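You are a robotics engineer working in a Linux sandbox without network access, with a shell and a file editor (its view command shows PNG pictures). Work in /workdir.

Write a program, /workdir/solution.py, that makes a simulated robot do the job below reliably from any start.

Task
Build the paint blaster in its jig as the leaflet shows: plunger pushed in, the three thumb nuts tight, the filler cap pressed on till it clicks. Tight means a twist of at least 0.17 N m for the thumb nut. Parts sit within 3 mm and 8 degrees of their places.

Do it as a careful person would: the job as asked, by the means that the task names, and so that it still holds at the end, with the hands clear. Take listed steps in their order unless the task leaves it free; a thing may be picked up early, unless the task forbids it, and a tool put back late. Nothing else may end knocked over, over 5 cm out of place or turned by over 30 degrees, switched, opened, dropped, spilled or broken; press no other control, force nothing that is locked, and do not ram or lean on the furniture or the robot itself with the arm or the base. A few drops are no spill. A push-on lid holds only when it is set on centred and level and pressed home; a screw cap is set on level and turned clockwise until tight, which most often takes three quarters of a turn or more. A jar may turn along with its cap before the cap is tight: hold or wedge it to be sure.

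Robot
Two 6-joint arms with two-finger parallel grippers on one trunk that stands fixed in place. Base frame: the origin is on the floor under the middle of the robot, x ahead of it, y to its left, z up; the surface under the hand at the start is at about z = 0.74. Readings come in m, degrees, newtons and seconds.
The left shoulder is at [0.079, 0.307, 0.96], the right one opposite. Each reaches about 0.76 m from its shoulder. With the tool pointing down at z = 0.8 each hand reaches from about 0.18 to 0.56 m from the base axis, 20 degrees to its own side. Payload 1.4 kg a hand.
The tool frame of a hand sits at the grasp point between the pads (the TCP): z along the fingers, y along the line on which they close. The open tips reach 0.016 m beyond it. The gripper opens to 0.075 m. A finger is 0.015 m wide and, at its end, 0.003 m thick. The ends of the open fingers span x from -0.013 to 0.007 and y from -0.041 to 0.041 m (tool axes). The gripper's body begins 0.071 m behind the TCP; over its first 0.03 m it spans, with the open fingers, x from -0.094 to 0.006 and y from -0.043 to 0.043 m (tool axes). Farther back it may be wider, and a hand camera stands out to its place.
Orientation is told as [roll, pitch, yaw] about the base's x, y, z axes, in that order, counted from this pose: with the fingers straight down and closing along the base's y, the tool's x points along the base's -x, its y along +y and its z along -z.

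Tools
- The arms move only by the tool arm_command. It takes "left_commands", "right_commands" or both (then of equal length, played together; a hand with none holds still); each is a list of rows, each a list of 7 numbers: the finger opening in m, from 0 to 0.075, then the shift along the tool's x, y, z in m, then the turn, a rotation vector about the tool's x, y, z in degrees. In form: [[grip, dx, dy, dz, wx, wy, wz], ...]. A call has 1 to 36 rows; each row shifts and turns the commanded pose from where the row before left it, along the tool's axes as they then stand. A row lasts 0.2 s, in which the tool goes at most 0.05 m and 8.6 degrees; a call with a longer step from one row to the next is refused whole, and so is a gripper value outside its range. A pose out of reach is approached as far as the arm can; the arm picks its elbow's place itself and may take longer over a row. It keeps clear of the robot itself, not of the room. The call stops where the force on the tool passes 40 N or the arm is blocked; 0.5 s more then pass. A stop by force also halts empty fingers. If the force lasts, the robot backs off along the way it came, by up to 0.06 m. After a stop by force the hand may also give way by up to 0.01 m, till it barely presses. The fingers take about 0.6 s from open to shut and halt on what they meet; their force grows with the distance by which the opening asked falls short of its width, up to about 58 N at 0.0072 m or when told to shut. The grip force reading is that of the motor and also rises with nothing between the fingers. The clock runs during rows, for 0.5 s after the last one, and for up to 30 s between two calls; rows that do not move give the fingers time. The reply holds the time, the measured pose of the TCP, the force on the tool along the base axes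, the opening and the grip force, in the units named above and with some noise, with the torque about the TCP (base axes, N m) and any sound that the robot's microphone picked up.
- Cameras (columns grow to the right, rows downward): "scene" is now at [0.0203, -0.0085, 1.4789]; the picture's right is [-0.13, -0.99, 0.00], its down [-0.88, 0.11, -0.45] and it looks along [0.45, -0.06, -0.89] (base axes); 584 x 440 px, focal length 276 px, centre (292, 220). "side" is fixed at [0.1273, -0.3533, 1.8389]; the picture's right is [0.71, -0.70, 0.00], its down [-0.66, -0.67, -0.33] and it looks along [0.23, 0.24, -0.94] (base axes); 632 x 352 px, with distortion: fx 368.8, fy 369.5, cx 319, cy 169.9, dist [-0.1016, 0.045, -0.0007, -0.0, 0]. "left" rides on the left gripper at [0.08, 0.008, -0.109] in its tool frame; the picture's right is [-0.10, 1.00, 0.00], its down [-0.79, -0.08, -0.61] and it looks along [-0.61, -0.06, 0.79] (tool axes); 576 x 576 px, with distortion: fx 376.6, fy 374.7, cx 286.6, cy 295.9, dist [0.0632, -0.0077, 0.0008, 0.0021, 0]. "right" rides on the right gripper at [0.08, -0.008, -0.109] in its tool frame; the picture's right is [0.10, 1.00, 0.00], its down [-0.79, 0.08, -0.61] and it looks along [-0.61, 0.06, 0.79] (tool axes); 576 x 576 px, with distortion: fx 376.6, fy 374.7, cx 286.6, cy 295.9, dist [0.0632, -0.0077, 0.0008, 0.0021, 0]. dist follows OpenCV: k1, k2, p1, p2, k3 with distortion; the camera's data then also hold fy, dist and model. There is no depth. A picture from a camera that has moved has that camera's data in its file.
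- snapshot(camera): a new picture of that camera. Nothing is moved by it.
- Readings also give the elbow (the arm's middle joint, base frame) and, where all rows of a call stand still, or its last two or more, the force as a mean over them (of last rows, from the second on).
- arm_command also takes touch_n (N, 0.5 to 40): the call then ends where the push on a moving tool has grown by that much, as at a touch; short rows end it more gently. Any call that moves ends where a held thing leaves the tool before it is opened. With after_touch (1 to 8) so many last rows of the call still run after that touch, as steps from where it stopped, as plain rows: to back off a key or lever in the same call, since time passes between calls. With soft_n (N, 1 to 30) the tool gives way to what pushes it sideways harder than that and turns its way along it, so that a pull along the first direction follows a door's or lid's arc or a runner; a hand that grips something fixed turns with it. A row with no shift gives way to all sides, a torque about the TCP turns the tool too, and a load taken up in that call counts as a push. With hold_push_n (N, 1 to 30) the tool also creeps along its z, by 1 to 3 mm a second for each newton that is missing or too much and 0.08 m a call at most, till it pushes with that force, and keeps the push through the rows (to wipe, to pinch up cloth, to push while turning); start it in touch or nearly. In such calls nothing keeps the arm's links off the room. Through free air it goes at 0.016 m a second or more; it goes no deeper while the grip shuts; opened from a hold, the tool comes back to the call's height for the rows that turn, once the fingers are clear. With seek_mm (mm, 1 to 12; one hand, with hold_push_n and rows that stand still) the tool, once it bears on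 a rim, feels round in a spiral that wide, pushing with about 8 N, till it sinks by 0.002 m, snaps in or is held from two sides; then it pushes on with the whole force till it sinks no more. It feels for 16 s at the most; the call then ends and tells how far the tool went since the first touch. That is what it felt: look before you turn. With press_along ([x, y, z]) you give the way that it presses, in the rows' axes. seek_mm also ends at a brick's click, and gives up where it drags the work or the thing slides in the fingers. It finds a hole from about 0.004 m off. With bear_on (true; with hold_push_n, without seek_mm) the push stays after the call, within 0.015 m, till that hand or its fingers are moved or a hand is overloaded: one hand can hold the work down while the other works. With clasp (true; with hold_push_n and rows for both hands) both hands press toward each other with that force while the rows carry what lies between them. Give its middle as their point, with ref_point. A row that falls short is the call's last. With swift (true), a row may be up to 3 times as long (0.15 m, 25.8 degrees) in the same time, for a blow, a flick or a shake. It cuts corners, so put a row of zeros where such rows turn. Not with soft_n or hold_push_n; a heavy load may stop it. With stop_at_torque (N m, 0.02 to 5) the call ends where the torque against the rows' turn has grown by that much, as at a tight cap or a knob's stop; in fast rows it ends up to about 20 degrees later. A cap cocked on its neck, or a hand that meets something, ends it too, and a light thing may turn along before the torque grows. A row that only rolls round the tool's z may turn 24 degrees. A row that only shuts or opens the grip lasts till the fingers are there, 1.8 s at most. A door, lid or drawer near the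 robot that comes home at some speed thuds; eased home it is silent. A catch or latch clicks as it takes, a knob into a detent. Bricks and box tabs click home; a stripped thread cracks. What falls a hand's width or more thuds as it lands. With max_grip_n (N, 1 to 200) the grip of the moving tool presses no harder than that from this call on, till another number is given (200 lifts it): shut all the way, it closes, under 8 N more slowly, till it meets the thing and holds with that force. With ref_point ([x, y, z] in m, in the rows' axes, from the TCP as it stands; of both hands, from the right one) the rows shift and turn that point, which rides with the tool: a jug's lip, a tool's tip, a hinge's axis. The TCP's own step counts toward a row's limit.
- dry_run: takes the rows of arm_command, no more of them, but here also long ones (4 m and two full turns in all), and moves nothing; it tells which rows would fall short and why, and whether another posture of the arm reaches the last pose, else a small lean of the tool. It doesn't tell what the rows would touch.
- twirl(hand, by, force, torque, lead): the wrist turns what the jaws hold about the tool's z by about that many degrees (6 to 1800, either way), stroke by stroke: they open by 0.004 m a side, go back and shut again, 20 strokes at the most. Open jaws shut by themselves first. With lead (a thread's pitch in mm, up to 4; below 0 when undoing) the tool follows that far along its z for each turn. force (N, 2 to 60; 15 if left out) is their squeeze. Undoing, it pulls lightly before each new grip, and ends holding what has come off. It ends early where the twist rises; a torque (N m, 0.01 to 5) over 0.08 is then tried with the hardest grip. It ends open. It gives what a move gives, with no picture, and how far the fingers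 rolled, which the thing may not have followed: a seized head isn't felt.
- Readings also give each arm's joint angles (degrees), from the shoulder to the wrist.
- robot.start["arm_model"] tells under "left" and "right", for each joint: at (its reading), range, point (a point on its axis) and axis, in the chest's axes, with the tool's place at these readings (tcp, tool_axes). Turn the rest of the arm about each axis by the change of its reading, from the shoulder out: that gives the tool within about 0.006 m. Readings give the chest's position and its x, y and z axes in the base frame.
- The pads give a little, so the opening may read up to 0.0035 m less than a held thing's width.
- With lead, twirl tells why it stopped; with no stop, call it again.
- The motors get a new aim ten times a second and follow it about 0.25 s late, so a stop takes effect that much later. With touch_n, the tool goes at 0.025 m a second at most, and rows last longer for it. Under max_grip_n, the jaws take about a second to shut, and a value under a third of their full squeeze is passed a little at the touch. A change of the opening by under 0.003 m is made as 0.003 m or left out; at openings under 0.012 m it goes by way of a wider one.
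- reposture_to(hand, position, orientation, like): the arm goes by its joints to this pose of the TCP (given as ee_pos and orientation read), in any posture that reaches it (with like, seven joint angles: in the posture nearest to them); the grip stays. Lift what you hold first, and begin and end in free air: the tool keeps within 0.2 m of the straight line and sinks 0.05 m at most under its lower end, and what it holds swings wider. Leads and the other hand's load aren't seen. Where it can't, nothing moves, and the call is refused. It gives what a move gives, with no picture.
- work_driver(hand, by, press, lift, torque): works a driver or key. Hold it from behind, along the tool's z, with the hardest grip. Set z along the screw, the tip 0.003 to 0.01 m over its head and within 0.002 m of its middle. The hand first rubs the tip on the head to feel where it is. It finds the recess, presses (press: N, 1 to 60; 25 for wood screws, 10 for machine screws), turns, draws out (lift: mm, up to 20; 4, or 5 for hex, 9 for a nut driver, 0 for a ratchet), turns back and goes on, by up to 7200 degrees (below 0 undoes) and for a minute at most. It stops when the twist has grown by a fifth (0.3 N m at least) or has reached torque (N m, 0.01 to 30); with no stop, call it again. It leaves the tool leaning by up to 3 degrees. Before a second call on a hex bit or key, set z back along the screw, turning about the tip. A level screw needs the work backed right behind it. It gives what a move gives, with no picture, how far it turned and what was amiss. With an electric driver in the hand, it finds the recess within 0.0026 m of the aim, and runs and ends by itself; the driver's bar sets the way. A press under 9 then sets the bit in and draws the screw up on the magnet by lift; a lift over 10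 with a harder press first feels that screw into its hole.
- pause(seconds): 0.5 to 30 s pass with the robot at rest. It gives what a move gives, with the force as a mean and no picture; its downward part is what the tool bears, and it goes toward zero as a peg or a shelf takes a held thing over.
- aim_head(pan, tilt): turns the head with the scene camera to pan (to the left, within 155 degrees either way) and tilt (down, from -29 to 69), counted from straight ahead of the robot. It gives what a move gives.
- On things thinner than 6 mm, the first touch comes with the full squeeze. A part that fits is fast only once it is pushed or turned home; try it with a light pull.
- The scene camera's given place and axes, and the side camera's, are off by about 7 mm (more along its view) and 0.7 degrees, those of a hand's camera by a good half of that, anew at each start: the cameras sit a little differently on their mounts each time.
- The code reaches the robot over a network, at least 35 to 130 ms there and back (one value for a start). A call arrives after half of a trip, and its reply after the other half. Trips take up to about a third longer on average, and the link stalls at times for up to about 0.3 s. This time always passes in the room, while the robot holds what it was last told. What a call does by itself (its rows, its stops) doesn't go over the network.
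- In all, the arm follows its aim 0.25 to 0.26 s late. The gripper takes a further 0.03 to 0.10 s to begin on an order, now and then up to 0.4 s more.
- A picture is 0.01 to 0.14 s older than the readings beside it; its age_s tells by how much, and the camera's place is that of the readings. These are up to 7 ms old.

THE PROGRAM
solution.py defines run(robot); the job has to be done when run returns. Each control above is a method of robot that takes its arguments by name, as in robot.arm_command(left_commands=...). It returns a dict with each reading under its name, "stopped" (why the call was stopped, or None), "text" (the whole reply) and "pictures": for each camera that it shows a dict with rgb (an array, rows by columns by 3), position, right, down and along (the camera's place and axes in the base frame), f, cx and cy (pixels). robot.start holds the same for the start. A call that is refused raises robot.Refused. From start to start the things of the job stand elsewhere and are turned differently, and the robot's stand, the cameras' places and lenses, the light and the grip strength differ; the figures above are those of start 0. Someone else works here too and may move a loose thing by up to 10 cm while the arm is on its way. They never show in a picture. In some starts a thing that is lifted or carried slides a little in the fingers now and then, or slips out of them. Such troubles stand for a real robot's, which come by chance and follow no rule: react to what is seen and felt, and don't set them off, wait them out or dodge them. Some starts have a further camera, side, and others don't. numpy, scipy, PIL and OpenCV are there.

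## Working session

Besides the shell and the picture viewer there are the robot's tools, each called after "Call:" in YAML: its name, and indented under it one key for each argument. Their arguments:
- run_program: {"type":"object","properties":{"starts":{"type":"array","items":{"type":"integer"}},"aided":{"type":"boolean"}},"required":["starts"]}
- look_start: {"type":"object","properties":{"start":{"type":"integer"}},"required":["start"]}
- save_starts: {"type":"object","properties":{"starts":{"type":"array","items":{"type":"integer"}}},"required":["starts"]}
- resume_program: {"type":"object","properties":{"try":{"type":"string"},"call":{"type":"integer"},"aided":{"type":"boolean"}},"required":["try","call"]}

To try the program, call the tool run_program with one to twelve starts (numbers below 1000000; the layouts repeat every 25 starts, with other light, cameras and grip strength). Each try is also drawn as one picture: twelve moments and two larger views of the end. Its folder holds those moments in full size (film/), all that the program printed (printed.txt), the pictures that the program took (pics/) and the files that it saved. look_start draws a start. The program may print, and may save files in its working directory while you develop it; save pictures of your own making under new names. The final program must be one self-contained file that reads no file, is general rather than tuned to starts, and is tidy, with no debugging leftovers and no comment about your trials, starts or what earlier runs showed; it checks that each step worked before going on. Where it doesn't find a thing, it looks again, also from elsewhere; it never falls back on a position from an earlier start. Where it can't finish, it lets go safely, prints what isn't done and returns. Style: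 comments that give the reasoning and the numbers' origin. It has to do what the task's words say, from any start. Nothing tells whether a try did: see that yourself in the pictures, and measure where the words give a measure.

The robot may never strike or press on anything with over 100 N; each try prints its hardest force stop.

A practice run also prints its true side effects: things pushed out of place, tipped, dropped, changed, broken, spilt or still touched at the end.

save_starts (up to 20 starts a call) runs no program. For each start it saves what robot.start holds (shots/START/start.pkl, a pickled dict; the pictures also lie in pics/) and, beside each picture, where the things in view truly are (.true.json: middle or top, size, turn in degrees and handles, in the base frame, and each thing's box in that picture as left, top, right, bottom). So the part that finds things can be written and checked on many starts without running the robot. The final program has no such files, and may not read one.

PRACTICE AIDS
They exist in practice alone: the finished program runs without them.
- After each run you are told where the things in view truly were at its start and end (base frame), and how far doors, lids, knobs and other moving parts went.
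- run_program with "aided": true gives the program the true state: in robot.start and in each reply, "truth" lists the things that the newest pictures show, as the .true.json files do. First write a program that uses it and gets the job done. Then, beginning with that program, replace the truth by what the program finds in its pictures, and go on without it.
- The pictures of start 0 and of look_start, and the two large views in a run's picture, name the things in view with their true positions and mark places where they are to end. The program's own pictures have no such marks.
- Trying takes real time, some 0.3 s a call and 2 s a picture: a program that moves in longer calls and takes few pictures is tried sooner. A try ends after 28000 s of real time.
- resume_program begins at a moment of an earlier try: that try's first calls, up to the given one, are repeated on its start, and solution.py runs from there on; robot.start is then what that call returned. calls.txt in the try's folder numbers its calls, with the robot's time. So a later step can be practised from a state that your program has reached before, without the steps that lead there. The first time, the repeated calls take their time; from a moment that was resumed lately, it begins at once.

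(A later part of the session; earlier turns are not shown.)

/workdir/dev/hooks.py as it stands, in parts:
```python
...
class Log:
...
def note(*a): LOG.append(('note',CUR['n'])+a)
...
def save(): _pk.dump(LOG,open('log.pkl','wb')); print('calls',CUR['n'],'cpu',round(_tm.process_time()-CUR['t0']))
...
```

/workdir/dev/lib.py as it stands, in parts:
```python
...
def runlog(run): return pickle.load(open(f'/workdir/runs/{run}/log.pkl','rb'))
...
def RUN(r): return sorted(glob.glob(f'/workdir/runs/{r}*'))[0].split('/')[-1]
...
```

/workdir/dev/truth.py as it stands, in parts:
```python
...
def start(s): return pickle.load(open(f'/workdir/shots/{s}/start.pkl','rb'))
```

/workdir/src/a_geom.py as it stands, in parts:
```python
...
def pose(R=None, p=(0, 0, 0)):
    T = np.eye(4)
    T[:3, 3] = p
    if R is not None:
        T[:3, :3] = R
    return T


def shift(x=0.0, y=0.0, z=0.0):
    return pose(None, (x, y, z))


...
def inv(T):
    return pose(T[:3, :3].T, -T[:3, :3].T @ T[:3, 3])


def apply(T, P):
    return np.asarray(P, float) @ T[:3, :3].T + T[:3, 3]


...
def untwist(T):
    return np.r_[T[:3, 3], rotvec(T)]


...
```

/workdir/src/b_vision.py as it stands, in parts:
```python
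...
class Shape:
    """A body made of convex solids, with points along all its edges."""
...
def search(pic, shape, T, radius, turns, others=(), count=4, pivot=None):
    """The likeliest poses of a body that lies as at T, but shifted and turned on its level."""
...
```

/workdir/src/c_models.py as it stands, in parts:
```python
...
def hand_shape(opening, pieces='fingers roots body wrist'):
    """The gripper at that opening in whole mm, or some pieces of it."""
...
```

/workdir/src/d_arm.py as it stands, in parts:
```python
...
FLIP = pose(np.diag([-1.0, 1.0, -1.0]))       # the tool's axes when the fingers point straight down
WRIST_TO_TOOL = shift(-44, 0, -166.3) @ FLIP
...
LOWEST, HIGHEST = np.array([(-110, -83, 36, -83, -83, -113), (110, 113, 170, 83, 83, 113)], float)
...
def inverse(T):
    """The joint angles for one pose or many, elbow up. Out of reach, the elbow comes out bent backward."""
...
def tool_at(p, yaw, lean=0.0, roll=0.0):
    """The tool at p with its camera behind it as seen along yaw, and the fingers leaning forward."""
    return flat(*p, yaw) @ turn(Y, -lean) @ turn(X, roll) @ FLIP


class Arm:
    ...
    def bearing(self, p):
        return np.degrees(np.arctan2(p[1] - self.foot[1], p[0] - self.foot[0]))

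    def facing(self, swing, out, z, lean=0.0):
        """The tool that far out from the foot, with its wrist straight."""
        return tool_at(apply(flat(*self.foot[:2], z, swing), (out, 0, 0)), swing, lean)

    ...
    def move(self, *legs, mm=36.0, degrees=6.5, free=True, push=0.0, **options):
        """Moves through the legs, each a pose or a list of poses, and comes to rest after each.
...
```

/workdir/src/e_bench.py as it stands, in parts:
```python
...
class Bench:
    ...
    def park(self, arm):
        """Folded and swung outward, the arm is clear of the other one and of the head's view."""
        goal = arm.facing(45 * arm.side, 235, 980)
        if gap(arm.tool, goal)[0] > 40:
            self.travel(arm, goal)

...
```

```bash
cd /workdir; cat dev/build.py dev/hooks.py dev/x_try.py dev/x_survey.py dev/p.py dev/lib.py dev/t4.py dev/t5.py dev/truth.py
```

```text
"""build.py [final] | build.py x_file.py [run tag]  (the state kept under that tag in that run is embedded)"""
import glob,sys,re,pickle,base64
src=[open(f).read().rstrip('\n') for f in sorted(glob.glob('/workdir/src/*.py'))]
if sys.argv[1:]==['final']: src=[re.sub(r'(?m)^.*# dev\n?','',s).rstrip('\n') for s in src]
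else:
    src+=[open('/workdir/dev/'+f).read() for f in ('hooks.py',sys.argv[1])]
    S={}
    for a in sys.argv[2:]:
        run,tag=a.split(':'); run=glob.glob(f'/workdir/runs/{run}*')[0]
        l=[l for l in pickle.load(open(f'{run}/log.pkl','rb')) if l[2]=='state' and str(l[3])==tag][0]
        print('resume',run.split('/')[-1],'call',l[1]); S[a]=(l[1],l[3],l[4])
    if S: src.append(f"STATE=_pk.loads(_b64.b64decode({base64.b64encode(pickle.dumps(S))!r}))")
open('/workdir/solution.py','w').write('\n\n\n'.join(src)+'\n')
# dev only: logging
import pickle as _pk, time as _tm, base64 as _b64, traceback as _tb
LOG=[]; CUR={'n':0,'t0':_tm.process_time()}
class Log:
    def __init__(s,robot): s.r=robot; s.start=robot.start; s.Refused=robot.Refused
    def __getattr__(s,n):
        f=getattr(s.r,n)
        def g(**k):
            CUR['n']+=1
            r=f(**k)
            for p in (r.get('pictures') or {}).values(): p['call']=CUR['n']
            LOG.append(('call',CUR['n'],n,k,{a:b for a,b in r.items() if a!='pictures'}))
            if r.get('truth'): CUR['truth']=r['truth']
            return r
        return g
_pi=Picture.__init__
def _pinit(self,data): _pi(self,data); self.call=data.get('call',0)
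Picture.__init__=_pinit
SHAPES={id(k.shape):k.name for k in ORDER+[REST]}; SHAPES[id(JIG)]='jig'
_fi=Fit.__init__
def _finit(self,pic,shape,T,*a,**k):
    _fi(self,pic,shape,T,*a,**k)
    if id(shape) in SHAPES and k.get('most')!=250: note('fit',pic.call,SHAPES[id(shape)],pic.cam,T,self.T,self.score,self.clear,self.length)
Fit.__init__=_finit
def note(*a): LOG.append(('note',CUR['n'])+a)
def small(T): return '['+' '.join(f'{v:.1f}' for v in untwist(T)*[1,1,1,57.3,57.3,57.3])+']'
def say(*a): note('say',' '.join(f'{v:.2f}' if isinstance(v,(float,np.floating)) else str(v) for v in a))
def save(): _pk.dump(LOG,open('log.pkl','wb')); print('calls',CUR['n'],'cpu',round(_tm.process_time()-CUR['t0']))
KINDS={k.name:k for k in ORDER+[REST]}
def keep_state(b,tag):
    note('state',tag,dict(jig=b.jig,leaf=b.furniture[1][1],parts=[(p.kind.name,p.T,p.score,p.seated) for p in b.parts],
        arms=[{k:(b.parts.index(v) if isinstance(v,Part) else v) for k,v in vars(a).items() if k!='robot'} for a in b.arms]))
def restore(robot,s):
    b=Bench.__new__(Bench); b.robot=robot; b.jig=s['jig']; b.furniture=[(PLATFORM,np.eye(4)),(LEAFLET,s['leaf'])]; b.parts=[]; b.arms=[]
    for n,T,sc,se in s['parts']: p=Part(KINDS[n],T,sc); p.seated=se; b.parts.append(p)
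    for d in s['arms']:
        a=Arm.__new__(Arm); vars(a).update(d); a.robot=robot; b.arms.append(a)
        if a.load is not None: a.load=b.parts[a.load]
    return b
TRUE={'pump cylinder':CYLINDER,'blaster plunger':PLUNGER,'valve block':VALVE,'blaster barrel':BARREL,'nozzle':NOZZLE,'blaster trigger':TRIGGER,'trigger spring':SPRING,'air chamber':CHAMBER,'blaster tank':TANK,'blaster cover':COVER,'filler cap':CAP,'thumb nut':NUT,'plunger rest':REST}
OFF={VALVE:(-2.4,0),TRIGGER:(-1,9.5),TANK:(0,5.2),COVER:(-103.5,5)}
def parts_from_truth(b,t):
    S=[x for x in t if 'shell' in x['name']][0]['centre']
    M=b.jig@inv(flat(S[0]*1000,S[1]*1000,748,-90)@shift(-103.5,5,0))
    for x in t:
        k=TRUE.get(x['name'])
        if k:
            T=M@flat(x['centre'][0]*1000,x['centre'][1]*1000,740,x['yaw'])@shift(*OFF.get(k,(0,0)))
            if k is PLUNGER: T=T@shift(z=x['centre'][2]*1000-740)@turn(Y,-4.5)@shift(z=-11)
            b.parts.append(Part(k,T))
STATE=None
np.set_printoptions(precision=2,suppress=True,linewidth=170)
def begin(robot):
    if STATE:
        here=np.r_[robot.start['left_ee_pos'],robot.start['right_ee_pos']]*1000
        n,tag,s=min(STATE.values(),key=lambda v:np.abs(np.r_[v[2]['arms'][0]['read'][:3,3],v[2]['arms'][1]['read'][:3,3]]-here).max())
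        CUR['n']=n; return restore(robot,s),tag
    b=Bench(robot)
    for a in b.arms: b.park(a)
    b.find_jig()
    t=CUR['truth']+[x for x in robot.start['truth'] if not any(y['name']==x['name'] and np.abs(np.subtract(x['centre'],y['centre'])).max()<.004 for y in CUR['truth'])]
    parts_from_truth(b,t)
    for a in b.arms:
        for d,t in ((400,0),(280,70),(280,-70),(260,0)):
            T=b.view_of(a,apply(b.jig,(105,0,0)),d,[t+k for k in (0,-20,20,-40,40,-70,70)])
            if T is not None: b.travel(a,T); b.look(a)
        b.park(a)
    return b,0
def run(robot):
    robot=Log(robot)
    try:
        b,i0=begin(robot)
        for i,k in enumerate(ORDER):
            if i<i0 or i not in STEPS: continue
            keep_state(b,i)
            seat=b.jig@k.seats[ORDER[:i].count(k)]
            p=next((p for p in b.parts if p.kind is k and not p.seated),None)
            try: install(b,p,seat)
            except (Again,Failed,AttributeError) as e:
                say('FAILED',k.name,repr(e)); print('FAILED',k.name,repr(e))
                for a in b.arms: a.load=None; a.fingers(a.width+10); a.move(shift(z=40)@a.tool)
        keep_state(b,14)
        for a in b.arms: b.park(a)
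    finally: save()
STEPS=[0,1,2,4,5,6,7,8,9]
def run(robot):
    robot=Log(robot)
    try:
        b=Bench(robot)
        for a in b.arms: b.park(a)
        b.find_jig(); note('jig',b.jig,b.furniture[1][1])
        for a in b.arms:
            s=a.side
            for x,y,d,t in ((0,0,400,0),(0,0,280,70),(0,0,280,-70),(0,0,260,0),(200,110,360,0),(190,350,380,0),(-40,370,380,0),(-110,130,340,0)):
                T=b.view_of(a,apply(b.jig,(105-s*y,x,0)),d,[t+k for k in (0,-20,20,-40,40,-70,70)])
                if T is None: print('no view',a.name,x,y); continue
                if not b.travel(a,T): print(a.stopped)
                off=untwist(inv(a.tool)@T)*[1,1,1,57.3,57.3,57.3]
                pic=a.snapshot(); c0=pic.cam
                f=b.fix_camera(a,pic); c1=pic.cam; ok=b.fix(a,pic)
                note('view',a.name,pic.call,a.read,a.width,c1,pic.cam,ok,f.score,a.errors.copy(),T); note('off',a.name,off)
            note('errors',a.name,a.errors.copy(),a.doubt.copy())
            b.park(a)
    finally: save()
"""p.py run [from] [to] [regex]: what was said"""
import sys,glob,pickle,re
run=sorted(glob.glob(f'/workdir/runs/{sys.argv[1]}*'))[0]; a=int(sys.argv[2]) if len(sys.argv)>2 else 0; b=int(sys.argv[3]) if len(sys.argv)>3 else 1e9
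pat=sys.argv[4] if len(sys.argv)>4 else ''
for l in pickle.load(open(run+'/log.pkl','rb')):
    if not a<=l[1]<=b: continue
    s=None
    if l[0]=='note' and l[2]=='say': s=l[3]
    if l[0]=='call' and l[2]!='snapshot':
        t=[x for x in l[4]['text'].split('\n') if not re.match(r'(time_s|left_|right_|chest|head pan|truth|Truth)',x) and x.strip()]
        if t and (l[4]['stopped'] or any(k in l[3] for k in('hold_push_n','by','stop_at_torque')) or 'ound' in ' '.join(t)): s='>> '+' '.join(t)[:330]
    if s and re.search(pat,s): print(l[1],s)
import glob,json,pickle,sys,time
for _f in sorted(glob.glob('/workdir/src/[a-y]_*.py')): exec(compile(open(_f).read(),_f,'exec'))
np.set_printoptions(precision=2,suppress=True,linewidth=170)
def loadpic(f):
    p=json.load(open(f.replace('.png','.json'))); p['rgb']=cv2.imread(f)[:,:,::-1].copy(); return Picture(p)
def draw(pic,px,col=(0,0,255),sc=3,im=None,gam=0.7):
    if im is None: im=cv2.resize((255*(pic.rgb[:,:,::-1]/255.)**gam).astype(np.uint8),None,fx=sc,fy=sc,interpolation=cv2.INTER_CUBIC)
    for p in px: cv2.circle(im,tuple((((p+0.5)*sc-0.5)*16).round().astype(int).tolist()),12,col,-1,cv2.LINE_AA,4)
    return im
def crop(pic,c,r,sc,px=(),gam=0.7,flip=True):
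    M=np.array([[sc,0,(r-c[0])*sc],[0,sc,(r-c[1])*sc]],float); n=int(2*r*sc)
    im=cv2.warpAffine((255*(pic.rgb[:,:,::-1]/255.)**gam).astype(np.uint8),M,(n,n),flags=cv2.INTER_CUBIC)
    for k,q in enumerate(px):
        for p in q: cv2.circle(im,tuple(((M@np.r_[p,1])*16).round().astype(int).tolist()),11,[(0,0,255),(0,255,0),(255,0,0),(255,0,255)][k%4],-1,cv2.LINE_AA,4)
    return im[::-1,::-1].copy() if flip else im
def tile(ims,cols,f='/workdir/tmp/a.png'):
    h=max(i.shape[0] for i in ims); w=max(i.shape[1] for i in ims)
    ims=[cv2.copyMakeBorder(i,0,h-i.shape[0],0,w-i.shape[1],0) for i in ims]
    while len(ims)%cols: ims.append(np.zeros_like(ims[0]))
    cv2.imwrite(f,np.vstack([np.hstack(ims[i:i+cols]) for i in range(0,len(ims),cols)]))
def rp(prm): return ' '.join(f'{k}={v:.1f}' for k,v in prm.items())
def reading(r,h):
    return pose(Rotation.from_euler('xyz',r[h+'_orientation'],degrees=True).as_matrix()@np.diag([-1,1,-1]),np.array(r[h+'_ee_pos'])*1000)
def bundle2(fn,prm,free,views,Ts,sig,pri=2.0,step=2.0,rough=False):
    """views: dict(pic, g(group), arg, up, keep, mask); Ts: {group: [T, T0, weights]}"""
    m=len(free); G_=list(Ts); N=m+6*len(G_); H=np.zeros((N,N)); b=np.zeros(N); res=[]; cache={}
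    for j,g in enumerate(G_):
        ix=np.arange(m+6*j,m+6*j+6); T,T0,pw=Ts[g]; H[ix,ix]+=np.r_[[.02]*3,[20]*3]+pw; b[ix]-=pw*untwist(inv(T0)@T)
    for v in views:
        arg=v.get('arg',()); 
        if arg not in cache:
            sh=Shape(fn(prm,*arg),step,rough); dV=[]
            for k in free:
                q=dict(prm); q[k]+=0.05; dV.append((np.vstack([s.reshape(-1,3) for s,_ in fn(q,*arg)])-sh.verts)/0.05)
            cache[arg]=sh,np.array(dV).reshape(m,len(sh.verts),3)
        sh,dV=cache[arg]; j=G_.index(v['g']); ix=np.r_[:m,m+6*j:m+6*j+6]; T=Ts[v['g']][0]; pic=v['pic']
        e=Edges(pic,sh,T,v.get('others',()),most=2000)
        if v.get('keep'): e.only(v['keep'](sh.points[e.index]))
        if v.get('outline'): e.only(e.outline)
        if v.get('mask') is not None:
            px=pic.pixels(apply(T,sh.points[e.index])).round().astype(int); e.only(~v['mask'][px[:,1],px[:,0]])
        i=e.index; v['px']=pic.pixels(apply(T,sh.points[i]))
        if len(i)==0: res.append((0,0)); continue
        o,w,G=e.match(T,sig); q=w.mean(); w=w*e.weight; P=sh.points[i]
        f=sh.frac[i][None,:,None]; dP=dV[:,sh.ends[i,0]]*(1-f)+dV[:,sh.ends[i,1]]*f
        J=np.c_[(dP*G).sum(2).T,G,np.cross(P,G)]
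        H[np.ix_(ix,ix)]+=J.T@(J*w[:,None]); b[ix]+=J.T@(w*o); res.append((np.sqrt((w*o*o).sum()/max(w.sum(),1e-9)),q))
    H[np.arange(m),np.arange(m)]+=4/pri**2
    d=np.linalg.solve(H,b)
    for k,x in zip(free,d): prm[k]+=x
    for j,g in enumerate(G_): Ts[g][0]=Ts[g][0]@twist(d[m+6*j:m+6*j+6])
    return np.array(res)
MOUNT={h:pose(square_up(np.array([[s*.0965,.9953,0],[-.7870,s*.0763,-.6122],[-.6093,s*.059,.7907]]).T),(80,-8*s,-109.4)) for h,s in (('left',-1),('right',1))}
def outline(pic,sh,T,others=()): return pic.pixels(apply(T,sh.points[Edges(pic,sh,T,others,2000).index]))
@functools.cache
def runlog(run): return pickle.load(open(f'/workdir/runs/{run}/log.pkl','rb'))
def runpic(run,n,cam=None):
    calls=[l[1] for l in runlog(run) if l[0]=='call' and l[2]=='snapshot']
    fs=sorted(glob.glob(f'/workdir/runs/{run}/pics/*.png'),key=lambda f:int(f.split('/')[-1].split('_')[0]))
    p=loadpic(fs[len(fs)-len(calls)+calls.index(n)])
    if cam is not None: p.cam=cam
    return p
def label(im,t): cv2.putText(im,str(t),(4,16),0,0.5,(0,0,0),3); cv2.putText(im,str(t),(4,16),0,0.5,(255,255,255),1); return im
def whole(pic,px=(),sc=0.6,flip=True): return crop(pic,pic.size/2,pic.size[0]/2,sc,px,flip=flip)
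class _R: pass
def survey_of(run):
    from truth import start,truth
    s=int(run.split('start')[1])%25; L=runlog(run); r=_R(); r.start=start(s); b=Bench(r)
    _,_,_,b.jig,lf=[l for l in L if l[2]=='jig'][0]; b.furniture.append((LEAFLET,lf)); pics=[]
    for a in b.arms:
        a.told_seat=None
        _,_,_,_,a.errors,a.doubt=[l for l in L if l[2]=='errors' and l[3]==a.name][0]
        for l in L:
            if l[2]=='view' and l[3]==a.name:
                p=runpic(run,l[4]); a.read=l[5]; a.told_seat=inv(a.read)@p.told
                p.cam=l[8] if l[9] else a.camera(a.errors*np.r_[np.ones(15),np.zeros(6)]); p.hand=b.hand_in(a,p); p.call=l[4]; pics.append(p)
    t=truth(s); S=[x for x in t if 'shell' in x['name']][0]['centre']
    M=b.jig@inv(flat(S[0]*1000,S[1]*1000,748,-90)@shift(-103.5,5,0))
    return b,pics,[(x['name'],apply(M,np.array(x['centre'])*1000),x['yaw']+yaw_of(M),x['tilt']) for x in t]
def RUN(r): return sorted(glob.glob(f'/workdir/runs/{r}*'))[0].split('/')[-1]
def show(run,calls,r=110,sc=2.0,cols=4,names=None,over=True):
    run=RUN(run); K={k.name:k.shape for k in ORDER+[REST]}; K['jig']=JIG; ims=[]
    for c in calls:
        pic=runpic(run,c); F={}
        for l in runlog(run):
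            if l[2]=='fit' and l[3]==c and (names is None or l[4] in names): F[l[4]]=l
        px=[]; mid=pic.size/2
        for n,l in F.items():
            pic.cam=l[5]; px.append(outline(pic,K[n],l[7])[::2])
            if n!='jig': mid=pic.pixels(apply(l[7],K[n].middle))
        if r>=288: mid=pic.size/2
        ims.append(label(crop(pic,mid,r,sc,px if over else ()),f"{c} "+' '.join(f'{n[:5]} {l[8]:.2f}' for n,l in F.items())))
    tile(ims,min(cols,len(ims)))
def edgeview(pic,sh,T,others=(),c=None,r=288,sc=1.6,gam=0.6,most=1500):
    e=Edges(pic,sh,T,others,most); o,s,_=e.match(T,1.0); px=e.lay(T)[0]
    return crop(pic,pic.size/2 if c is None else c,r,sc,[px[s<0.3],px[s>=0.3]],gam=gam),np.average(s,weights=e.weight)
def lastfit(run,c,name): return [l for l in runlog(run) if l[2]=='fit' and l[3]==c and l[4]==name][-1]
def context(run,c):
    """picture with the camera as predicted before the jig fix, and the bodies that hide the jig"""
    L=runlog(run); K={k.name:k for k in ORDER+[REST]}
    f=[l for l in L if l[2]=='fit' and l[3]==c]; pic=runpic(run,c,f[0][5]); st=[l for l in L if l[2]=='state' and l[1]<c]
    name=[l for l in L if l[0]=='call' and l[1]==c][0][3]['camera']
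    w=[l for l in L if l[0]=='call' and l[1]<c and name+'_gripper_width' in l[4]][-1][4][name+'_gripper_width']*1000
    seat=MOUNT[name]; others=[]
    if st:
        a=st[-1][4]['arms'][name=='right']; seat=a['told_seat']@twist(a['errors'][SEAT])
        others=[(K[n].shape,T) for n,T,_,s in st[-1][4]['parts'] if s]
    pic.hand=hand_shape(round(w),'fingers roots body'),pic.cam@inv(seat); pic.seat=seat; pic.width=w
    p=[l for l in f if l[4]!='jig']
    if p: others.append((K[p[-1][4]].shape,pic.cam@inv(p[-1][5])@p[-1][7]))
    return pic,[pic.hand]+others,f
from lib import *
NAMES={'pump cylinder':CYLINDER,'blaster plunger':PLUNGER,'valve block':VALVE,'blaster barrel':BARREL,'nozzle':NOZZLE,'blaster trigger':TRIGGER,'trigger spring':SPRING,'air chamber':CHAMBER,'blaster tank':TANK,'blaster cover':COVER,'filler cap':CAP,'thumb nut':NUT,'plunger rest':REST}
def report(b,t):
    out=[]
    for p in b.parts:
        c=[(np.linalg.norm(x[1][:2]-p.middle[:2]),wrap(yaw_of(p.T)-x[2],p.kind.period or 1e-3)) for x in t if NAMES.get(x[0]) is p.kind]
        d,a=min(c) if c else (-1,0)
        riv=max([r.score for r in b.rivals if r not in b.parts and ((r.kind is p.kind and all(np.linalg.norm(r.middle-q.middle)>10 for q in b.parts if q.kind is p.kind)) or (r.kind is not p.kind and overlap(r,p)))],default=0)
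        out.append(f"{p.kind.name.split()[-1][:4]} {p.score:.2f}"+(f"/{riv:.2f}" if riv>.25 else '')+(f" !{d:.0f}mm{a:.0f}d" if d>6 or d<0 or abs(a)>5 else ''))
    return ' | '.join(out)
if __name__=='__main__':
  for run in sys.argv[1:]:
    b,pics,t=survey_of(run); t0=time.time()
    miss=find_parts(b,pics,ORDER+[REST])
    print(run,round(time.time()-t0),'s',len(b.rivals),'MISS',[k.name for k in miss],report(b,t))
from t4 import *
from truth import *
OFF={VALVE:(-2.4,0),TRIGGER:(-1,9.5),TANK:(0,5.2),COVER:(-103.5,5)}
def true_bench(s):
    r=type('R',(),{})(); r.start=start(s); b=Bench(r); t=truth(s); S=[x for x in t if 'shell' in x['name']][0]['centre']
    b.jig=flat(S[0]*1000,S[1]*1000,748,-90)@shift(-103.5,5,0); b.furniture.append((LEAFLET,b.jig@flat(105,260,-8,90)))
    for x in t:
        k=NAMES.get(x['name'])
        if k: b.parts.append(Part(k,flat(x['centre'][0]*1000,x['centre'][1]*1000,740,x['yaw'])@shift(*OFF.get(k,(0,0)))))
    return b
if __name__=='__main__':
  for s in eval(sys.argv[1]):
    b=true_bench(s); out=[]; t0=time.time()
    for i,k in enumerate(ORDER):
        seat=b.jig@k.seats[ORDER[:i].count(k)]
        p=next((p for p in b.parts if p.kind is k and not p.seated),None)
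        if p is None: p=Part(k,seat); b.parts.append(p); p.seated=True; continue
        o=k.name.split()[-1][:3]+':'
        try:
            for _ in range(3):
                h,e,direct=plan(b,p,seat); c=h.cost+e.cost
                o+=f"{h.arm.name[0].upper()}{h.grasp.lean}"+(f"({c:.1f})" if c>1.3 else '')+('' if direct else '>')
                p.T=e.T
                if direct: break
        except Failed as e: o+='FAIL '+str(e)[:7]
        p.T=seat; p.seated=True; out.append(o)
    print(s,round(time.time()-t0),' '.join(out),flush=True)
import json,glob,pickle,numpy as np
def truth(s):
    out=[]
    for f in sorted(glob.glob(f'/workdir/shots/{s}/pics/*.true.json')):
        for t in json.load(open(f))['things']:
            if not any(o['name']==t['name'] and o['centre']==t['centre'] for o in out): out.append(t)
    return out
def start(s): return pickle.load(open(f'/workdir/shots/{s}/start.pkl','rb'))
```

View /workdir/start0/pics/000_scene.png

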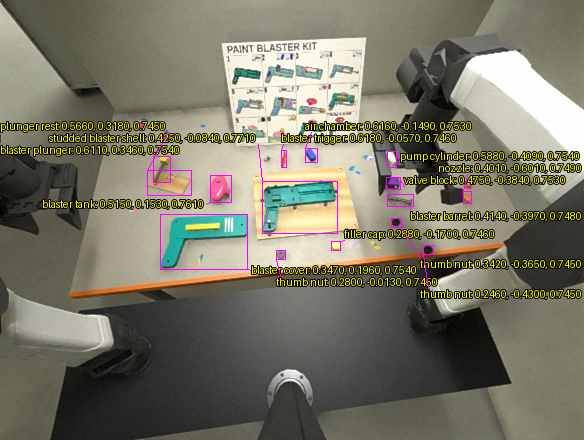

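```bash
cd /workdir; cat > dev/x_keep.py <<'E'
def run(robot):
    robot=Log(robot)
    try:
        b=Bench(robot)
        for a in b.arms: b.park(a)
        a=b.arms[0]; a.move(a.facing(0,330,950))
        n=0
        for y in (0,150,300,450):
          for lean in (0,25,-24):
            for psi in (-105,-70,-35,0,35,70,105):
                xs=np.arange(400,90,-10.)
                P=np.array([tool_at((x,y,755),a.bearing((250,y))+psi,lean) for x in xs])
                q=inverse(shift(*-a.foot)@P); ok=np.minimum(q-LOWEST,HIGHEST-q).min(-1)>-3
                if ok.sum()<3: continue
                P=P[ok]; path=[a.aim,shift(z=150)@P[0],*P]
                rows=[[0.04,*(s[:3]/1000).tolist(),*np.degrees(s[3:]).tolist()] for s in [untwist(inv(A)@B) for A,B in zip(path,path[1:])]]
                try: r=robot.dry_run(left_commands=rows); t=r['text']
                except robot.Refused as e: t='REFUSED '+str(e)
                note('dry',y,lean,psi,P,t)
                if n<3: print(t)
                n+=1
    finally: save()
E
python dev/build.py x_keep.py
```

```text
(no output)
```

Call:
run_program:
  starts: [13]
  aided: true

```text
start 13: the program ran to its end; ended at 23 s after 87 calls; force stops 0; side effects: none; picture: runs/018_start13/film.png
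truly, at the start (base frame, m): pump cylinder middle [0.403, -0.362, 0.754], turned 110.0 degrees; blaster plunger middle [0.561, 0.262, 0.749], turned -85.0 degrees; valve block middle [0.578, -0.181, 0.753], turned 136.0 degrees; blaster barrel middle [0.226, -0.29, 0.748], turned -133.0 degrees; nozzle middle [0.485, -0.207, 0.749], turned -100.0 degrees; blaster trigger middle [0.294, -0.26, 0.746], turned 180.0 degrees; trigger spring middle [0.442, 0.249, 0.746], turned -97.0 degrees; air chamber middle [0.253, -0.021, 0.753], turned -119.0 degrees; blaster tank middle [0.571, 0.131, 0.761], turned 155.0 degrees; blaster cover middle [0.288, 0.412, 0.754], turned -115.0 degrees; filler cap middle [0.386, -0.159, 0.746], turned -28.0 degrees; thumb nut middle [0.571, 0.027, 0.745], turned -149.0 degrees; thumb nut middle [0.398, -0.239, 0.745], turned -64.0 degrees; thumb nut middle [0.267, -0.158, 0.745], turned -144.0 degrees; studded blaster shell middle [0.375, 0.066, 0.771], turned -90.0 degrees
truly, at the end (base frame, m): pump cylinder middle [0.403, -0.362, 0.754], turned 110.0 degrees; blaster plunger middle [0.561, 0.262, 0.749], turned -85.0 degrees; valve block middle [0.578, -0.181, 0.753], turned 136.0 degrees; blaster barrel middle [0.226, -0.29, 0.748], turned -133.0 degrees; nozzle middle [0.485, -0.207, 0.749], turned -100.0 degrees; blaster trigger middle [0.294, -0.26, 0.746], turned 180.0 degrees; trigger spring middle [0.442, 0.249, 0.746], turned -97.0 degrees; air chamber middle [0.253, -0.021, 0.753], turned -119.0 degrees; blaster tank middle [0.571, 0.131, 0.761], turned 155.0 degrees; blaster cover middle [0.288, 0.412, 0.754], turned -115.0 degrees; filler cap middle [0.386, -0.159, 0.746], turned -28.0 degrees; thumb nut middle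 [0.571, 0.027, 0.745], turned -149.0 degrees; thumb nut middle [0.398, -0.239, 0.745], turned -64.0 degrees; thumb nut middle [0.267, -0.158, 0.745], turned -144.0 degrees; plunger rest middle [0.5, 0.415, 0.745], turned -90.0 degrees; studded blaster shell middle [0.375, 0.066, 0.771], turned -90.0 degrees
left hand would fall short: row 15, 16, 17, 18, 19, 20, 21, 22, 23, 24, 25, 26, 27, 28, 29, 30, 31 (row 15: the arm would meet the robot's body; short by 0.011 m and 0.0 degrees; no clear posture reaches the last pose from here)
left hand would fall short: row 16, 17, 18, 19, 20, 21, 22, 23, 24, 25, 26, 27, 28, 29, 30, 31, 32 (row 16: the arm would meet the robot's body; short by 0.01 m and 0.0 degrees; no clear posture reaches the last pose from here)
left hand would fall short: row 20, 21, 22, 23, 24, 25, 26, 27, 28, 29, 30, 31, 32 (row 20: the arm would meet the robot's body; short by 0.012 m and 0.0 degrees; no clear posture reaches the last pose from here)
calls 87 cpu 1
```

```bash
cd /workdir; cat > dev/t.py <<'E'
from lib import *
import re
from truth import start
r=type('R',(),{})(); r.start=start(13); b=Bench(r); a=b.arms[0]
print(a.foot)
for l in runlog(RUN('018')):
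    if l[2]!='dry': continue
    y,lean,psi,P,t=l[3:]
    m=re.search(r'fall short: row ([\d, ]+)\((.*?);',t)
    if not m: print(y,lean,psi,'ok to',P[-1][0,3],t[:30]); continue
    rows=[int(v) for v in m.group(1).split(',')]; k=rows[0]-3+1
    if k<0 or k>=len(P): print(y,lean,psi,'??',t[:150]); continue
    T=P[k]; q=inverse(shift(*-a.foot)@T)
    V=apply(T,hand_shape(40).skin); 
    W=apply(T@inv(WRIST_TO_TOOL),[(0,0,0),(0,0,74)])
    def dist(V): return np.hypot(np.maximum(V[:,0]-160,0),np.maximum(V[:,2]-895,0)).min()
    print(y,lean,psi,'x',T[0,3],m.group(2)[8:40],'hand',round(dist(V)),'body',round(dist(apply(T,hand_shape(40,'body').skin))),'wristpt',W[0].round(),q.round())
E
cd dev; python t.py
```

```text
[ 60.2 299.9 959.9]
0 0 -105 x 260.0 the arm would meet the robot's b hand 0 body 0 wristpt [218. -13. 921.] [-63.  36. 114.  31.   0. -99.]
0 0 -70 x 260.0 the arm would meet the robot's b hand 0 body 0 wristpt [233. -35. 921.] [-63.  40. 106.  35.   0. -65.]
0 0 -35 x 220.0 the arm would meet the robot's b hand 0 body 4 wristpt [218. -44. 921.] [-65.  40. 105.  35.   0. -27.]
0 0 0 x 210.0 the arm would meet the robot's b hand 0 body 3 wristpt [234. -37. 921.] [-63.  40. 105.  35.   0.   5.]
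0 0 35 x 190.0 the arm would meet the robot's b hand 0 body 4 wristpt [231. -17. 921.] [-62.  37. 111.  32.   0.  39.]
0 0 70 x 180.0 the arm would meet the robot's b hand 0 body 3 wristpt [223.   9. 921.] [-61.  33. 119.  29.   0.  73.]
0 0 105 x 210.0 the arm would meet the robot's b hand 0 body 8 wristpt [240.  32. 921.] [-56.  31. 122.  27.   0. 103.]
0 25 -105 x 230.0 he arm would meet the robot's bo hand 0 body 0 wristpt [259.   9. 924.] [ -56.   37.  110.   41.  -24. -109.]
0 25 -70 x 240.0 the arm would meet the robot's b hand 2 body 2 wristpt [259.  24. 924.] [-54.  32. 119.  21. -24. -72.]
0 25 -35 x 220.0 the arm would meet the robot's b hand 0 body 5 wristpt [221.  30. 924.] [-59.  26. 131.   1. -14. -31.]
0 25 0 x 230.0 the arm would meet the robot's b hand 0 body 1 wristpt [214.  26. 924.] [-61.  26. 132.  -3.   1.   3.]
0 25 35 x 290.0 the arm would meet the robot's b hand 0 body 68 wristpt [262.  12. 924.] [-55.  32. 121.   6.  13.  30.]
0 25 70 x 300.0 the arm would meet the robot's b hand 0 body 84 wristpt [270.  -6. 924.] [-56.  36. 111.  22.  23.  66.]
0 25 105 x 270.0 the arm would meet the robot's b hand 0 body 41 wristpt [249. -22. 924.] [-60.  40. 104.  44.  24. 109.]
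0 -24 -105 x 280.0 the arm would meet the robot's b hand 0 body 0 wristpt [177. -32. 889.] [-71.  41. 114.  24.  24. -92.]
0 -24 -70 x 260.0 the arm would meet the robot's b hand 0 body 0 wristpt [194. -85. 889.] [-71.  53.  90.  51.  20. -54.]
0 -24 -35 ?? left hand would fall short: row 1, 2, 16, 17, 18, 19, 20, 21, 22, 23, 24, 25, 26, 27, 28 (row 1: joint 4 at its end (1 is at the shoulder); short by 0
0 -24 0 ?? left hand would fall short: row 1, 2, 12, 13, 14, 15, 16, 17, 18, 19, 20, 21, 22 (row 1: joint 4 at its end (1 is at the shoulder); short by 0.099 m a
0 -24 35 ?? left hand would fall short: row 1, 2, 17, 18, 19, 20, 21, 22, 23, 24 (row 1: joint 4 at its end (1 is at the shoulder); short by 0.106 m and 11.0 degr
0 -24 70 ?? left hand would fall short: row 1, 2, 23, 24, 25, 26, 27, 28, 29 (row 1: joint 4 at its end (1 is at the shoulder); short by 0.098 m and 9.0 degrees; 
0 -24 105 x 190.0 the arm would meet the robot's b hand 0 body 6 wristpt [263.  79. 889.] [-47.  34. 129.  15. -24.  95.]
150 0 -105 x 270.0 the arm would meet the robot's b hand 0 body 2 wristpt [235. 124. 921.] [-45.  20. 141.  19.   0. -98.]
150 0 -70 x 240.0 the arm would meet the robot's b hand 0 body 0 wristpt [226. 108. 921.] [-49.  21. 139.  20.   0. -59.]
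150 0 -35 x 220.0 the arm would meet the robot's b hand 0 body 8 wristpt [233. 108. 921.] [-48.  22. 138.  20.   0. -25.]
150 0 0 x 200.0 the arm would meet the robot's b hand 0 body 3 wristpt [235. 123. 921.] [-45.  20. 141.  19.   0.   7.]
150 0 35 x 170.0 the arm would meet the robot's b hand 0 body 1 wristpt [214. 147. 921.] [-45.  16. 148.  16.   0.  41.]
150 0 70 x 190.0 the arm would meet the robot's b hand 0 body 0 wristpt [227. 173. 921.] [-37.  15. 150.  15.   0.  69.]
150 0 105 x 220.0 the arm would meet the robot's b hand 0 body 10 wristpt [237. 190. 921.] [-32.  14. 150.  15.   0.  98.]
150 25 -105 x 240.0 he arm would meet the robot's bo hand 1 body 1 wristpt [264. 168. 924.] [ -33.   21.  139.   29.  -23. -112.]
150 25 -70 x 230.0 the arm would meet the robot's b hand 0 body 2 wristpt [240. 179. 924.] [-34.  14. 150.   9. -24. -73.]
150 25 -35 x 230.0 the arm would meet the robot's b hand 0 body 7 wristpt [221. 179. 924.] [-37.  10. 158.  -8. -15. -34.]
150 25 0 x 270.0 the arm would meet the robot's b hand 0 body 42 wristpt [246. 169. 924.] [-35.  14. 153. -12.  -1.  -3.]
150 25 35 x 300.0 the arm would meet the robot's b hand 0 body 91 wristpt [270. 152. 924.] [-35.  18. 145.  -5.  13.  29.]
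150 25 70 x 290.0 the arm would meet the robot's b hand 0 body 64 wristpt [264. 134. 924.] [-39.  20. 140.  11.  24.  69.]
150 25 105 ok to 240.0 every row is in reach
150 -24 -105 x 270.0 the arm would meet the robot's b hand 0 body 0 wristpt [184.  86. 889.] [-60.  28. 141.  14.  24. -83.]
150 -24 -70 x 240.0 the arm would meet the robot's b hand 0 body 0 wristpt [206.  48. 889.] [-60.  36. 125.  35.  18. -46.]
150 -24 -35 ?? left hand would fall short: row 1, 21, 22, 23, 24, 25, 26, 27, 28, 29, 30, 31, 32 (row 1: joint 4 at its end (1 is at the shoulder); short by 0.018 m 
150 -24 0 ?? left hand would fall short: row 1, 2, 24, 25, 26, 27, 28, 29, 30, 31, 32 (row 1: joint 4 at its end (1 is at the shoulder); short by 0.061 m and 18.0 
150 -24 35 ?? left hand would fall short: row 1, 2, 27, 28, 29, 30, 31, 32 (row 1: joint 4 at its end (1 is at the shoulder); short by 0.058 m and 9.0 degrees; no c
150 -24 70 x 180.0 the arm would meet the robot's b hand 0 body 11 wristpt [272. 207. 889.] [-24.  29. 141.  24. -20.  53.]
150 -24 105 x 210.0 the arm would meet the robot's b hand 9 body 11 wristpt [253. 249. 889.] [-15.  23. 152.   8. -24.  81.]
300 0 -105 x 240.0 the arm would meet the robot's b hand 0 body 5 wristpt [229. 257. 921.] [-14.   9. 158.  13.   0. -91.]
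300 0 -70 x 220.0 the arm would meet the robot's b hand 0 body 9 wristpt [235. 259. 921.] [-13.  10. 157.  13.   0. -57.]
300 0 -35 x 200.0 the arm would meet the robot's b hand 0 body 5 wristpt [236. 275. 921.] [ -8.  10. 157.  13.   0. -27.]
300 0 0 x 200.0 the arm would meet the robot's b hand 0 body 34 wristpt [244. 300. 921.] [  0.  11. 156.  14.   0.  -0.]
300 0 35 x 200.0 the arm would meet the robot's b hand 0 body 5 wristpt [236. 325. 921.] [  8.  10. 157.  13.   0.  27.]
300 0 70 x 220.0 the arm would meet the robot's b hand 0 body 9 wristpt [235. 341. 921.] [ 13.  10. 157.  13.   0.  57.]
300 0 105 x 240.0 the arm would meet the robot's b hand 0 body 5 wristpt [229. 342. 921.] [ 14.   9. 158.  13.   0.  91.]
300 25 -105 ok to 250.0 every row is in reach
300 25 -70 x 230.0 the arm would meet the robot's b hand 0 body 5 wristpt [220. 329. 924.] [ 10.   5. 162.   9. -25. -79.]
300 25 -35 x 270.0 the arm would meet the robot's b hand 0 body 42 wristpt [245. 317. 924.] [  5.   7. 161.  -8. -16. -38.]
300 25 0 x 300.0 the arm would meet the robot's b hand 0 body 94 wristpt [270. 300. 924.] [  0.  11. 157. -13.   0.   0.]
300 25 35 x 280.0 the arm would meet the robot's b hand 0 body 52 wristpt [255. 283. 924.] [ -5.   9. 159.  -7.  16.  37.]
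300 25 70 x 230.0 the arm would meet the robot's b hand 0 body 5 wristpt [220. 271. 924.] [-10.   5. 162.   9.  25.  79.]
300 25 105 ok to 250.0 every row is in reach
300 -24 -105 x 240.0 the arm would meet the robot's b hand 0 body 0 wristpt [212. 196. 889.] [-34.  23. 154.  12.  23. -69.]
300 -24 -70 x 210.0 the arm would meet the robot's b hand 2 body 8 wristpt [247. 199. 889.] [-28.  28. 144.  26.  16. -39.]
300 -24 -35 ?? left hand would fall short: row 1, 24, 25, 26, 27, 28, 29, 30, 31, 32 (row 1: joint 4 at its end (1 is at the shoulder); short by 0.005 m and 5.0 degr
300 -24 0 ?? left hand would fall short: row 1, 27, 28, 29, 30, 31, 32 (row 1: joint 4 at its end (1 is at the shoulder); short by 0.014 m and 8.0 degrees; no clea
300 -24 35 ?? left hand would fall short: row 1, 24, 25, 26, 27, 28, 29, 30, 31, 32 (row 1: joint 4 at its end (1 is at the shoulder); short by 0.004 m and 5.0 degr
300 -24 70 x 210.0 the arm would meet the robot's b hand 2 body 8 wristpt [247. 401. 889.] [ 29.  28. 144.  26. -16.  39.]
300 -24 105 x 240.0 the arm would meet the robot's b hand 0 body 0 wristpt [212. 404. 889.] [ 34.  23. 154.  12. -23.  69.]
450 0 -105 x 220.0 the arm would meet the robot's b hand 0 body 10 wristpt [237. 410. 921.] [ 32.  14. 150.  15.   0. -98.]
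450 0 -70 x 190.0 the arm would meet the robot's b hand 0 body 0 wristpt [227. 427. 921.] [ 37.  15. 150.  16.   0. -69.]
450 0 -35 x 160.0 the arm would meet the robot's b hand 0 body 0 wristpt [204. 453. 921.] [ 47.  15. 150.  15.   0. -43.]
450 0 0 x 160.0 the arm would meet the robot's b hand 0 body 0 wristpt [195. 477. 921.] [ 53.  17. 147.  17.   0. -15.]
450 0 35 x 140.0 the arm would meet the robot's b hand 0 body 0 wristpt [153. 492. 921.] [ 64.  15. 149.  16.   0.   9.]
450 0 70 x 220.0 the arm would meet the robot's b hand 0 body 0 wristpt [206. 492. 921.] [ 53.  19. 142.  18.   0.  56.]
450 0 105 x 240.0 the arm would meet the robot's b hand 0 body 0 wristpt [205. 476. 921.] [ 51.  17. 146.  17.   0.  93.]
450 25 -105 ok to 240.0 every row is in reach
450 25 -70 x 220.0 the arm would meet the robot's b hand 0 body 0 wristpt [194. 466. 924.] [ 51.  14. 150.  13. -25. -82.]
450 25 -35 x 190.0 the arm would meet the robot's b hand 0 body 0 wristpt [160. 448. 924.] [ 56.   6. 162.  -4. -20. -50.]
450 25 0 x 280.0 the arm would meet the robot's b hand 0 body 52 wristpt [256. 431. 924.] [ 34.  15. 151. -11.   2.   4.]
450 25 35 x 220.0 the arm would meet the robot's b hand 0 body 0 wristpt [211. 421. 924.] [ 39.   8. 160.  -9.  14.  32.]
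450 25 70 x 220.0 the arm would meet the robot's b hand 0 body 0 wristpt [230. 421. 924.] [ 36.  12. 153.   7.  24.  71.]
450 25 105 x 240.0 he arm would meet the robot's bo hand 1 body 1 wristpt [264. 432. 924.] [ 33.  21. 139.  29.  23. 112.]
450 -24 -105 x 210.0 the arm would meet the robot's b hand 9 body 11 wristpt [253. 351. 889.] [ 15.  23. 152.   8.  24. -81.]
450 -24 -70 x 180.0 the arm would meet the robot's b hand 0 body 11 wristpt [272. 393. 889.] [ 24.  29. 141.  24.  20. -53.]
450 -24 -35 ?? left hand would fall short: row 1, 2, 28, 29, 30, 31, 32 (row 1: joint 4 at its end (1 is at the shoulder); short by 0.059 m and 9.0 degrees; no clear
450 -24 0 ?? left hand would fall short: row 1, 2, 30, 31, 32 (row 1: joint 4 at its end (1 is at the shoulder); short by 0.06 m and 17.0 degrees; no clear posture
450 -24 35 ?? left hand would fall short: row 1 (row 1: joint 4 at its end (1 is at the shoulder); short by 0.018 m and 9.0 degrees; another posture of the arm reac
450 -24 70 ok to 100.0 every row is in reach
450 -24 105 x 240.0 the arm would meet the robot's b hand 0 body 0 wristpt [153. 514. 889.] [ 66.  27. 143.  15. -23.  76.]
```

```bash
cd /workdir; cat > dev/t.py <<'E'
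from lib import *
import re
from truth import start
r=type('R',(),{})(); r.start=start(13); b=Bench(r); a=b.arms[0]
H=hand_shape(40); 
pieces={'fing':hand_shape(40,'fingers roots').skin,'body':hand_shape(40,'body').skin}
W=hand_shape(40,'wrist')
for n,(s,_) in zip(('cam','bar','neck','big'),W.items): pieces[n]=Shape([(s,'finger')]).skin
def dist(V):
    dx,dz=V[:,0]-160,V[:,2]-895
    return np.where((dx<0)&(dz<0),np.maximum(dx,dz),np.hypot(np.maximum(dx,0),np.maximum(dz,0))).min()
rows=[]
for l in runlog(RUN('018')):
    if l[2]!='dry': continue
    y,lean,psi,P,t=l[3:]
    m=re.search(r'fall short: row ([\d, ]+)\((.*?);',t)
    if not m or y==450: continue
    rr=[int(v) for v in m.group(1).split(',')]; k=rr[0]-3+1
    if k<0 or k>=len(P): continue
    T=P[k]; s=re.search(r'short by ([\d.]+)',t).group(1)
    print(y,lean,psi,s,{n:round(dist(apply(T,V))) for n,V in pieces.items()})
T=pose(Rotation.from_euler('xyz',(2,-12,-124),degrees=True).as_matrix(),(248,-32,799))@FLIP
print({n:round(dist(apply(T,V))) for n,V in pieces.items()})
E
cd dev; python t.py
```

```text
0 0 -105 0.011 {'fing': -9, 'body': -7, 'cam': 159, 'bar': 82, 'neck': 27, 'big': -10}
0 0 -70 0.01 {'fing': 2, 'body': 0, 'cam': 125, 'bar': 80, 'neck': 41, 'big': -10}
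0 0 -35 0.012 {'fing': 8, 'body': 4, 'cam': 41, 'bar': 45, 'neck': 26, 'big': -10}
0 0 0 0.01 {'fing': 7, 'body': 3, 'cam': -22, 'bar': -7, 'neck': 42, 'big': -9}
0 0 35 0.005 {'fing': 6, 'body': 4, 'cam': -39, 'bar': -30, 'neck': 41, 'big': -8}
0 0 70 0.005 {'fing': 4, 'body': 3, 'cam': -39, 'bar': -30, 'neck': 32, 'big': -10}
0 0 105 0.005 {'fing': 11, 'body': 8, 'cam': -30, 'bar': -18, 'neck': 48, 'big': -5}
0 25 -105 0.012 {'fing': -3, 'body': -2, 'cam': 170, 'bar': 98, 'neck': 43, 'big': 26}
0 25 -70 0.01 {'fing': 5, 'body': 2, 'cam': 131, 'bar': 90, 'neck': 50, 'big': 18}
0 25 -35 0.011 {'fing': 10, 'body': 5, 'cam': 43, 'bar': 48, 'neck': 28, 'big': -13}
0 25 0 0.011 {'fing': 12, 'body': 1, 'cam': -27, 'bar': -11, 'neck': 32, 'big': -18}
0 25 35 0.007 {'fing': 80, 'body': 68, 'cam': -14, 'bar': 6, 'neck': 88, 'big': 26}
0 25 70 0.007 {'fing': 97, 'body': 84, 'cam': -8, 'bar': 11, 'neck': 97, 'big': 29}
0 25 105 0.007 {'fing': 52, 'body': 41, 'cam': -6, 'bar': 13, 'neck': 69, 'big': 10}
0 -24 -105 0.011 {'fing': -8, 'body': -16, 'cam': 128, 'bar': 56, 'neck': 3, 'big': -49}
0 -24 -70 0.006 {'fing': -10, 'body': -19, 'cam': 92, 'bar': 51, 'neck': 13, 'big': -41}
0 -24 105 0.011 {'fing': 5, 'body': 6, 'cam': -12, 'bar': -3, 'neck': 53, 'big': 12}
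150 0 -105 0.006 {'fing': 2, 'body': 2, 'cam': 152, 'bar': 90, 'neck': 43, 'big': -9}
150 0 -70 0.013 {'fing': 4, 'body': 0, 'cam': 81, 'bar': 62, 'neck': 36, 'big': -10}
150 0 -35 0.007 {'fing': 13, 'body': 8, 'cam': 9, 'bar': 22, 'neck': 42, 'big': -9}
150 0 0 0.007 {'fing': 6, 'body': 3, 'cam': -39, 'bar': -30, 'neck': 43, 'big': -10}
150 0 35 0.005 {'fing': 1, 'body': 1, 'cam': -39, 'bar': -30, 'neck': 22, 'big': -10}
150 0 70 0.012 {'fing': 0, 'body': -2, 'cam': -39, 'bar': -30, 'neck': 36, 'big': -10}
150 0 105 0.004 {'fing': 14, 'body': 10, 'cam': -2, 'bar': 14, 'neck': 48, 'big': -2}
150 25 -105 0.01 {'fing': 2, 'body': 1, 'cam': 156, 'bar': 99, 'neck': 51, 'big': 25}
150 25 -70 0.012 {'fing': 6, 'body': 2, 'cam': 84, 'bar': 67, 'neck': 40, 'big': -4}
150 25 -35 0.004 {'fing': 15, 'body': 7, 'cam': 7, 'bar': 20, 'neck': 35, 'big': -12}
150 25 0 0.008 {'fing': 54, 'body': 42, 'cam': -19, 'bar': 0, 'neck': 68, 'big': 9}
150 25 35 0.009 {'fing': 103, 'body': 91, 'cam': -8, 'bar': 11, 'neck': 96, 'big': 27}
150 25 70 0.006 {'fing': 76, 'body': 64, 'cam': -6, 'bar': 13, 'neck': 88, 'big': 26}
150 -24 -105 0.01 {'fing': -14, 'body': -23, 'cam': 109, 'bar': 52, 'neck': 5, 'big': -49}
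150 -24 -70 0.011 {'fing': -2, 'body': -9, 'cam': 64, 'bar': 47, 'neck': 20, 'big': -30}
150 -24 70 0.006 {'fing': -2, 'body': 11, 'cam': -12, 'bar': -8, 'neck': 58, 'big': 21}
150 -24 105 0.005 {'fing': 13, 'body': 11, 'cam': 13, 'bar': 24, 'neck': 52, 'big': 9}
300 0 -105 0.01 {'fing': 9, 'body': 5, 'cam': 77, 'bar': 63, 'neck': 38, 'big': -10}
300 0 -70 0.006 {'fing': 14, 'body': 9, 'cam': 3, 'bar': 18, 'neck': 45, 'big': -5}
300 0 -35 0.006 {'fing': 8, 'body': 5, 'cam': -39, 'bar': -30, 'neck': 45, 'big': -8}
300 0 0 0.006 {'fing': 34, 'body': 34, 'cam': -39, 'bar': -30, 'neck': 52, 'big': -1}
300 0 35 0.004 {'fing': 8, 'body': 5, 'cam': -39, 'bar': -30, 'neck': 45, 'big': -8}
300 0 70 0.005 {'fing': 14, 'body': 9, 'cam': 3, 'bar': 18, 'neck': 45, 'big': -5}
300 0 105 0.01 {'fing': 9, 'body': 5, 'cam': 77, 'bar': 63, 'neck': 38, 'big': -10}
300 25 -70 0.005 {'fing': 14, 'body': 5, 'cam': -1, 'bar': 13, 'neck': 35, 'big': -13}
300 25 -35 0.012 {'fing': 55, 'body': 42, 'cam': -23, 'bar': -3, 'neck': 68, 'big': 9}
300 25 0 0.009 {'fing': 106, 'body': 94, 'cam': -7, 'bar': 11, 'neck': 96, 'big': 27}
300 25 35 0.012 {'fing': 65, 'body': 52, 'cam': -13, 'bar': 7, 'neck': 78, 'big': 16}
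300 25 70 0.005 {'fing': 14, 'body': 5, 'cam': -1, 'bar': 13, 'neck': 35, 'big': -13}
300 -24 -105 0.007 {'fing': 4, 'body': -3, 'cam': 63, 'bar': 50, 'neck': 25, 'big': -27}
300 -24 -70 0.008 {'fing': 11, 'body': 8, 'cam': 14, 'bar': 26, 'neck': 47, 'big': 2}
300 -24 70 0.008 {'fing': 11, 'body': 8, 'cam': 14, 'bar': 26, 'neck': 47, 'big': 2}
300 -24 105 0.006 {'fing': 4, 'body': -3, 'cam': 63, 'bar': 50, 'neck': 25, 'big': -27}
{'fing': 0, 'body': -2, 'cam': 118, 'bar': 80, 'neck': 43, 'big': 38}
```

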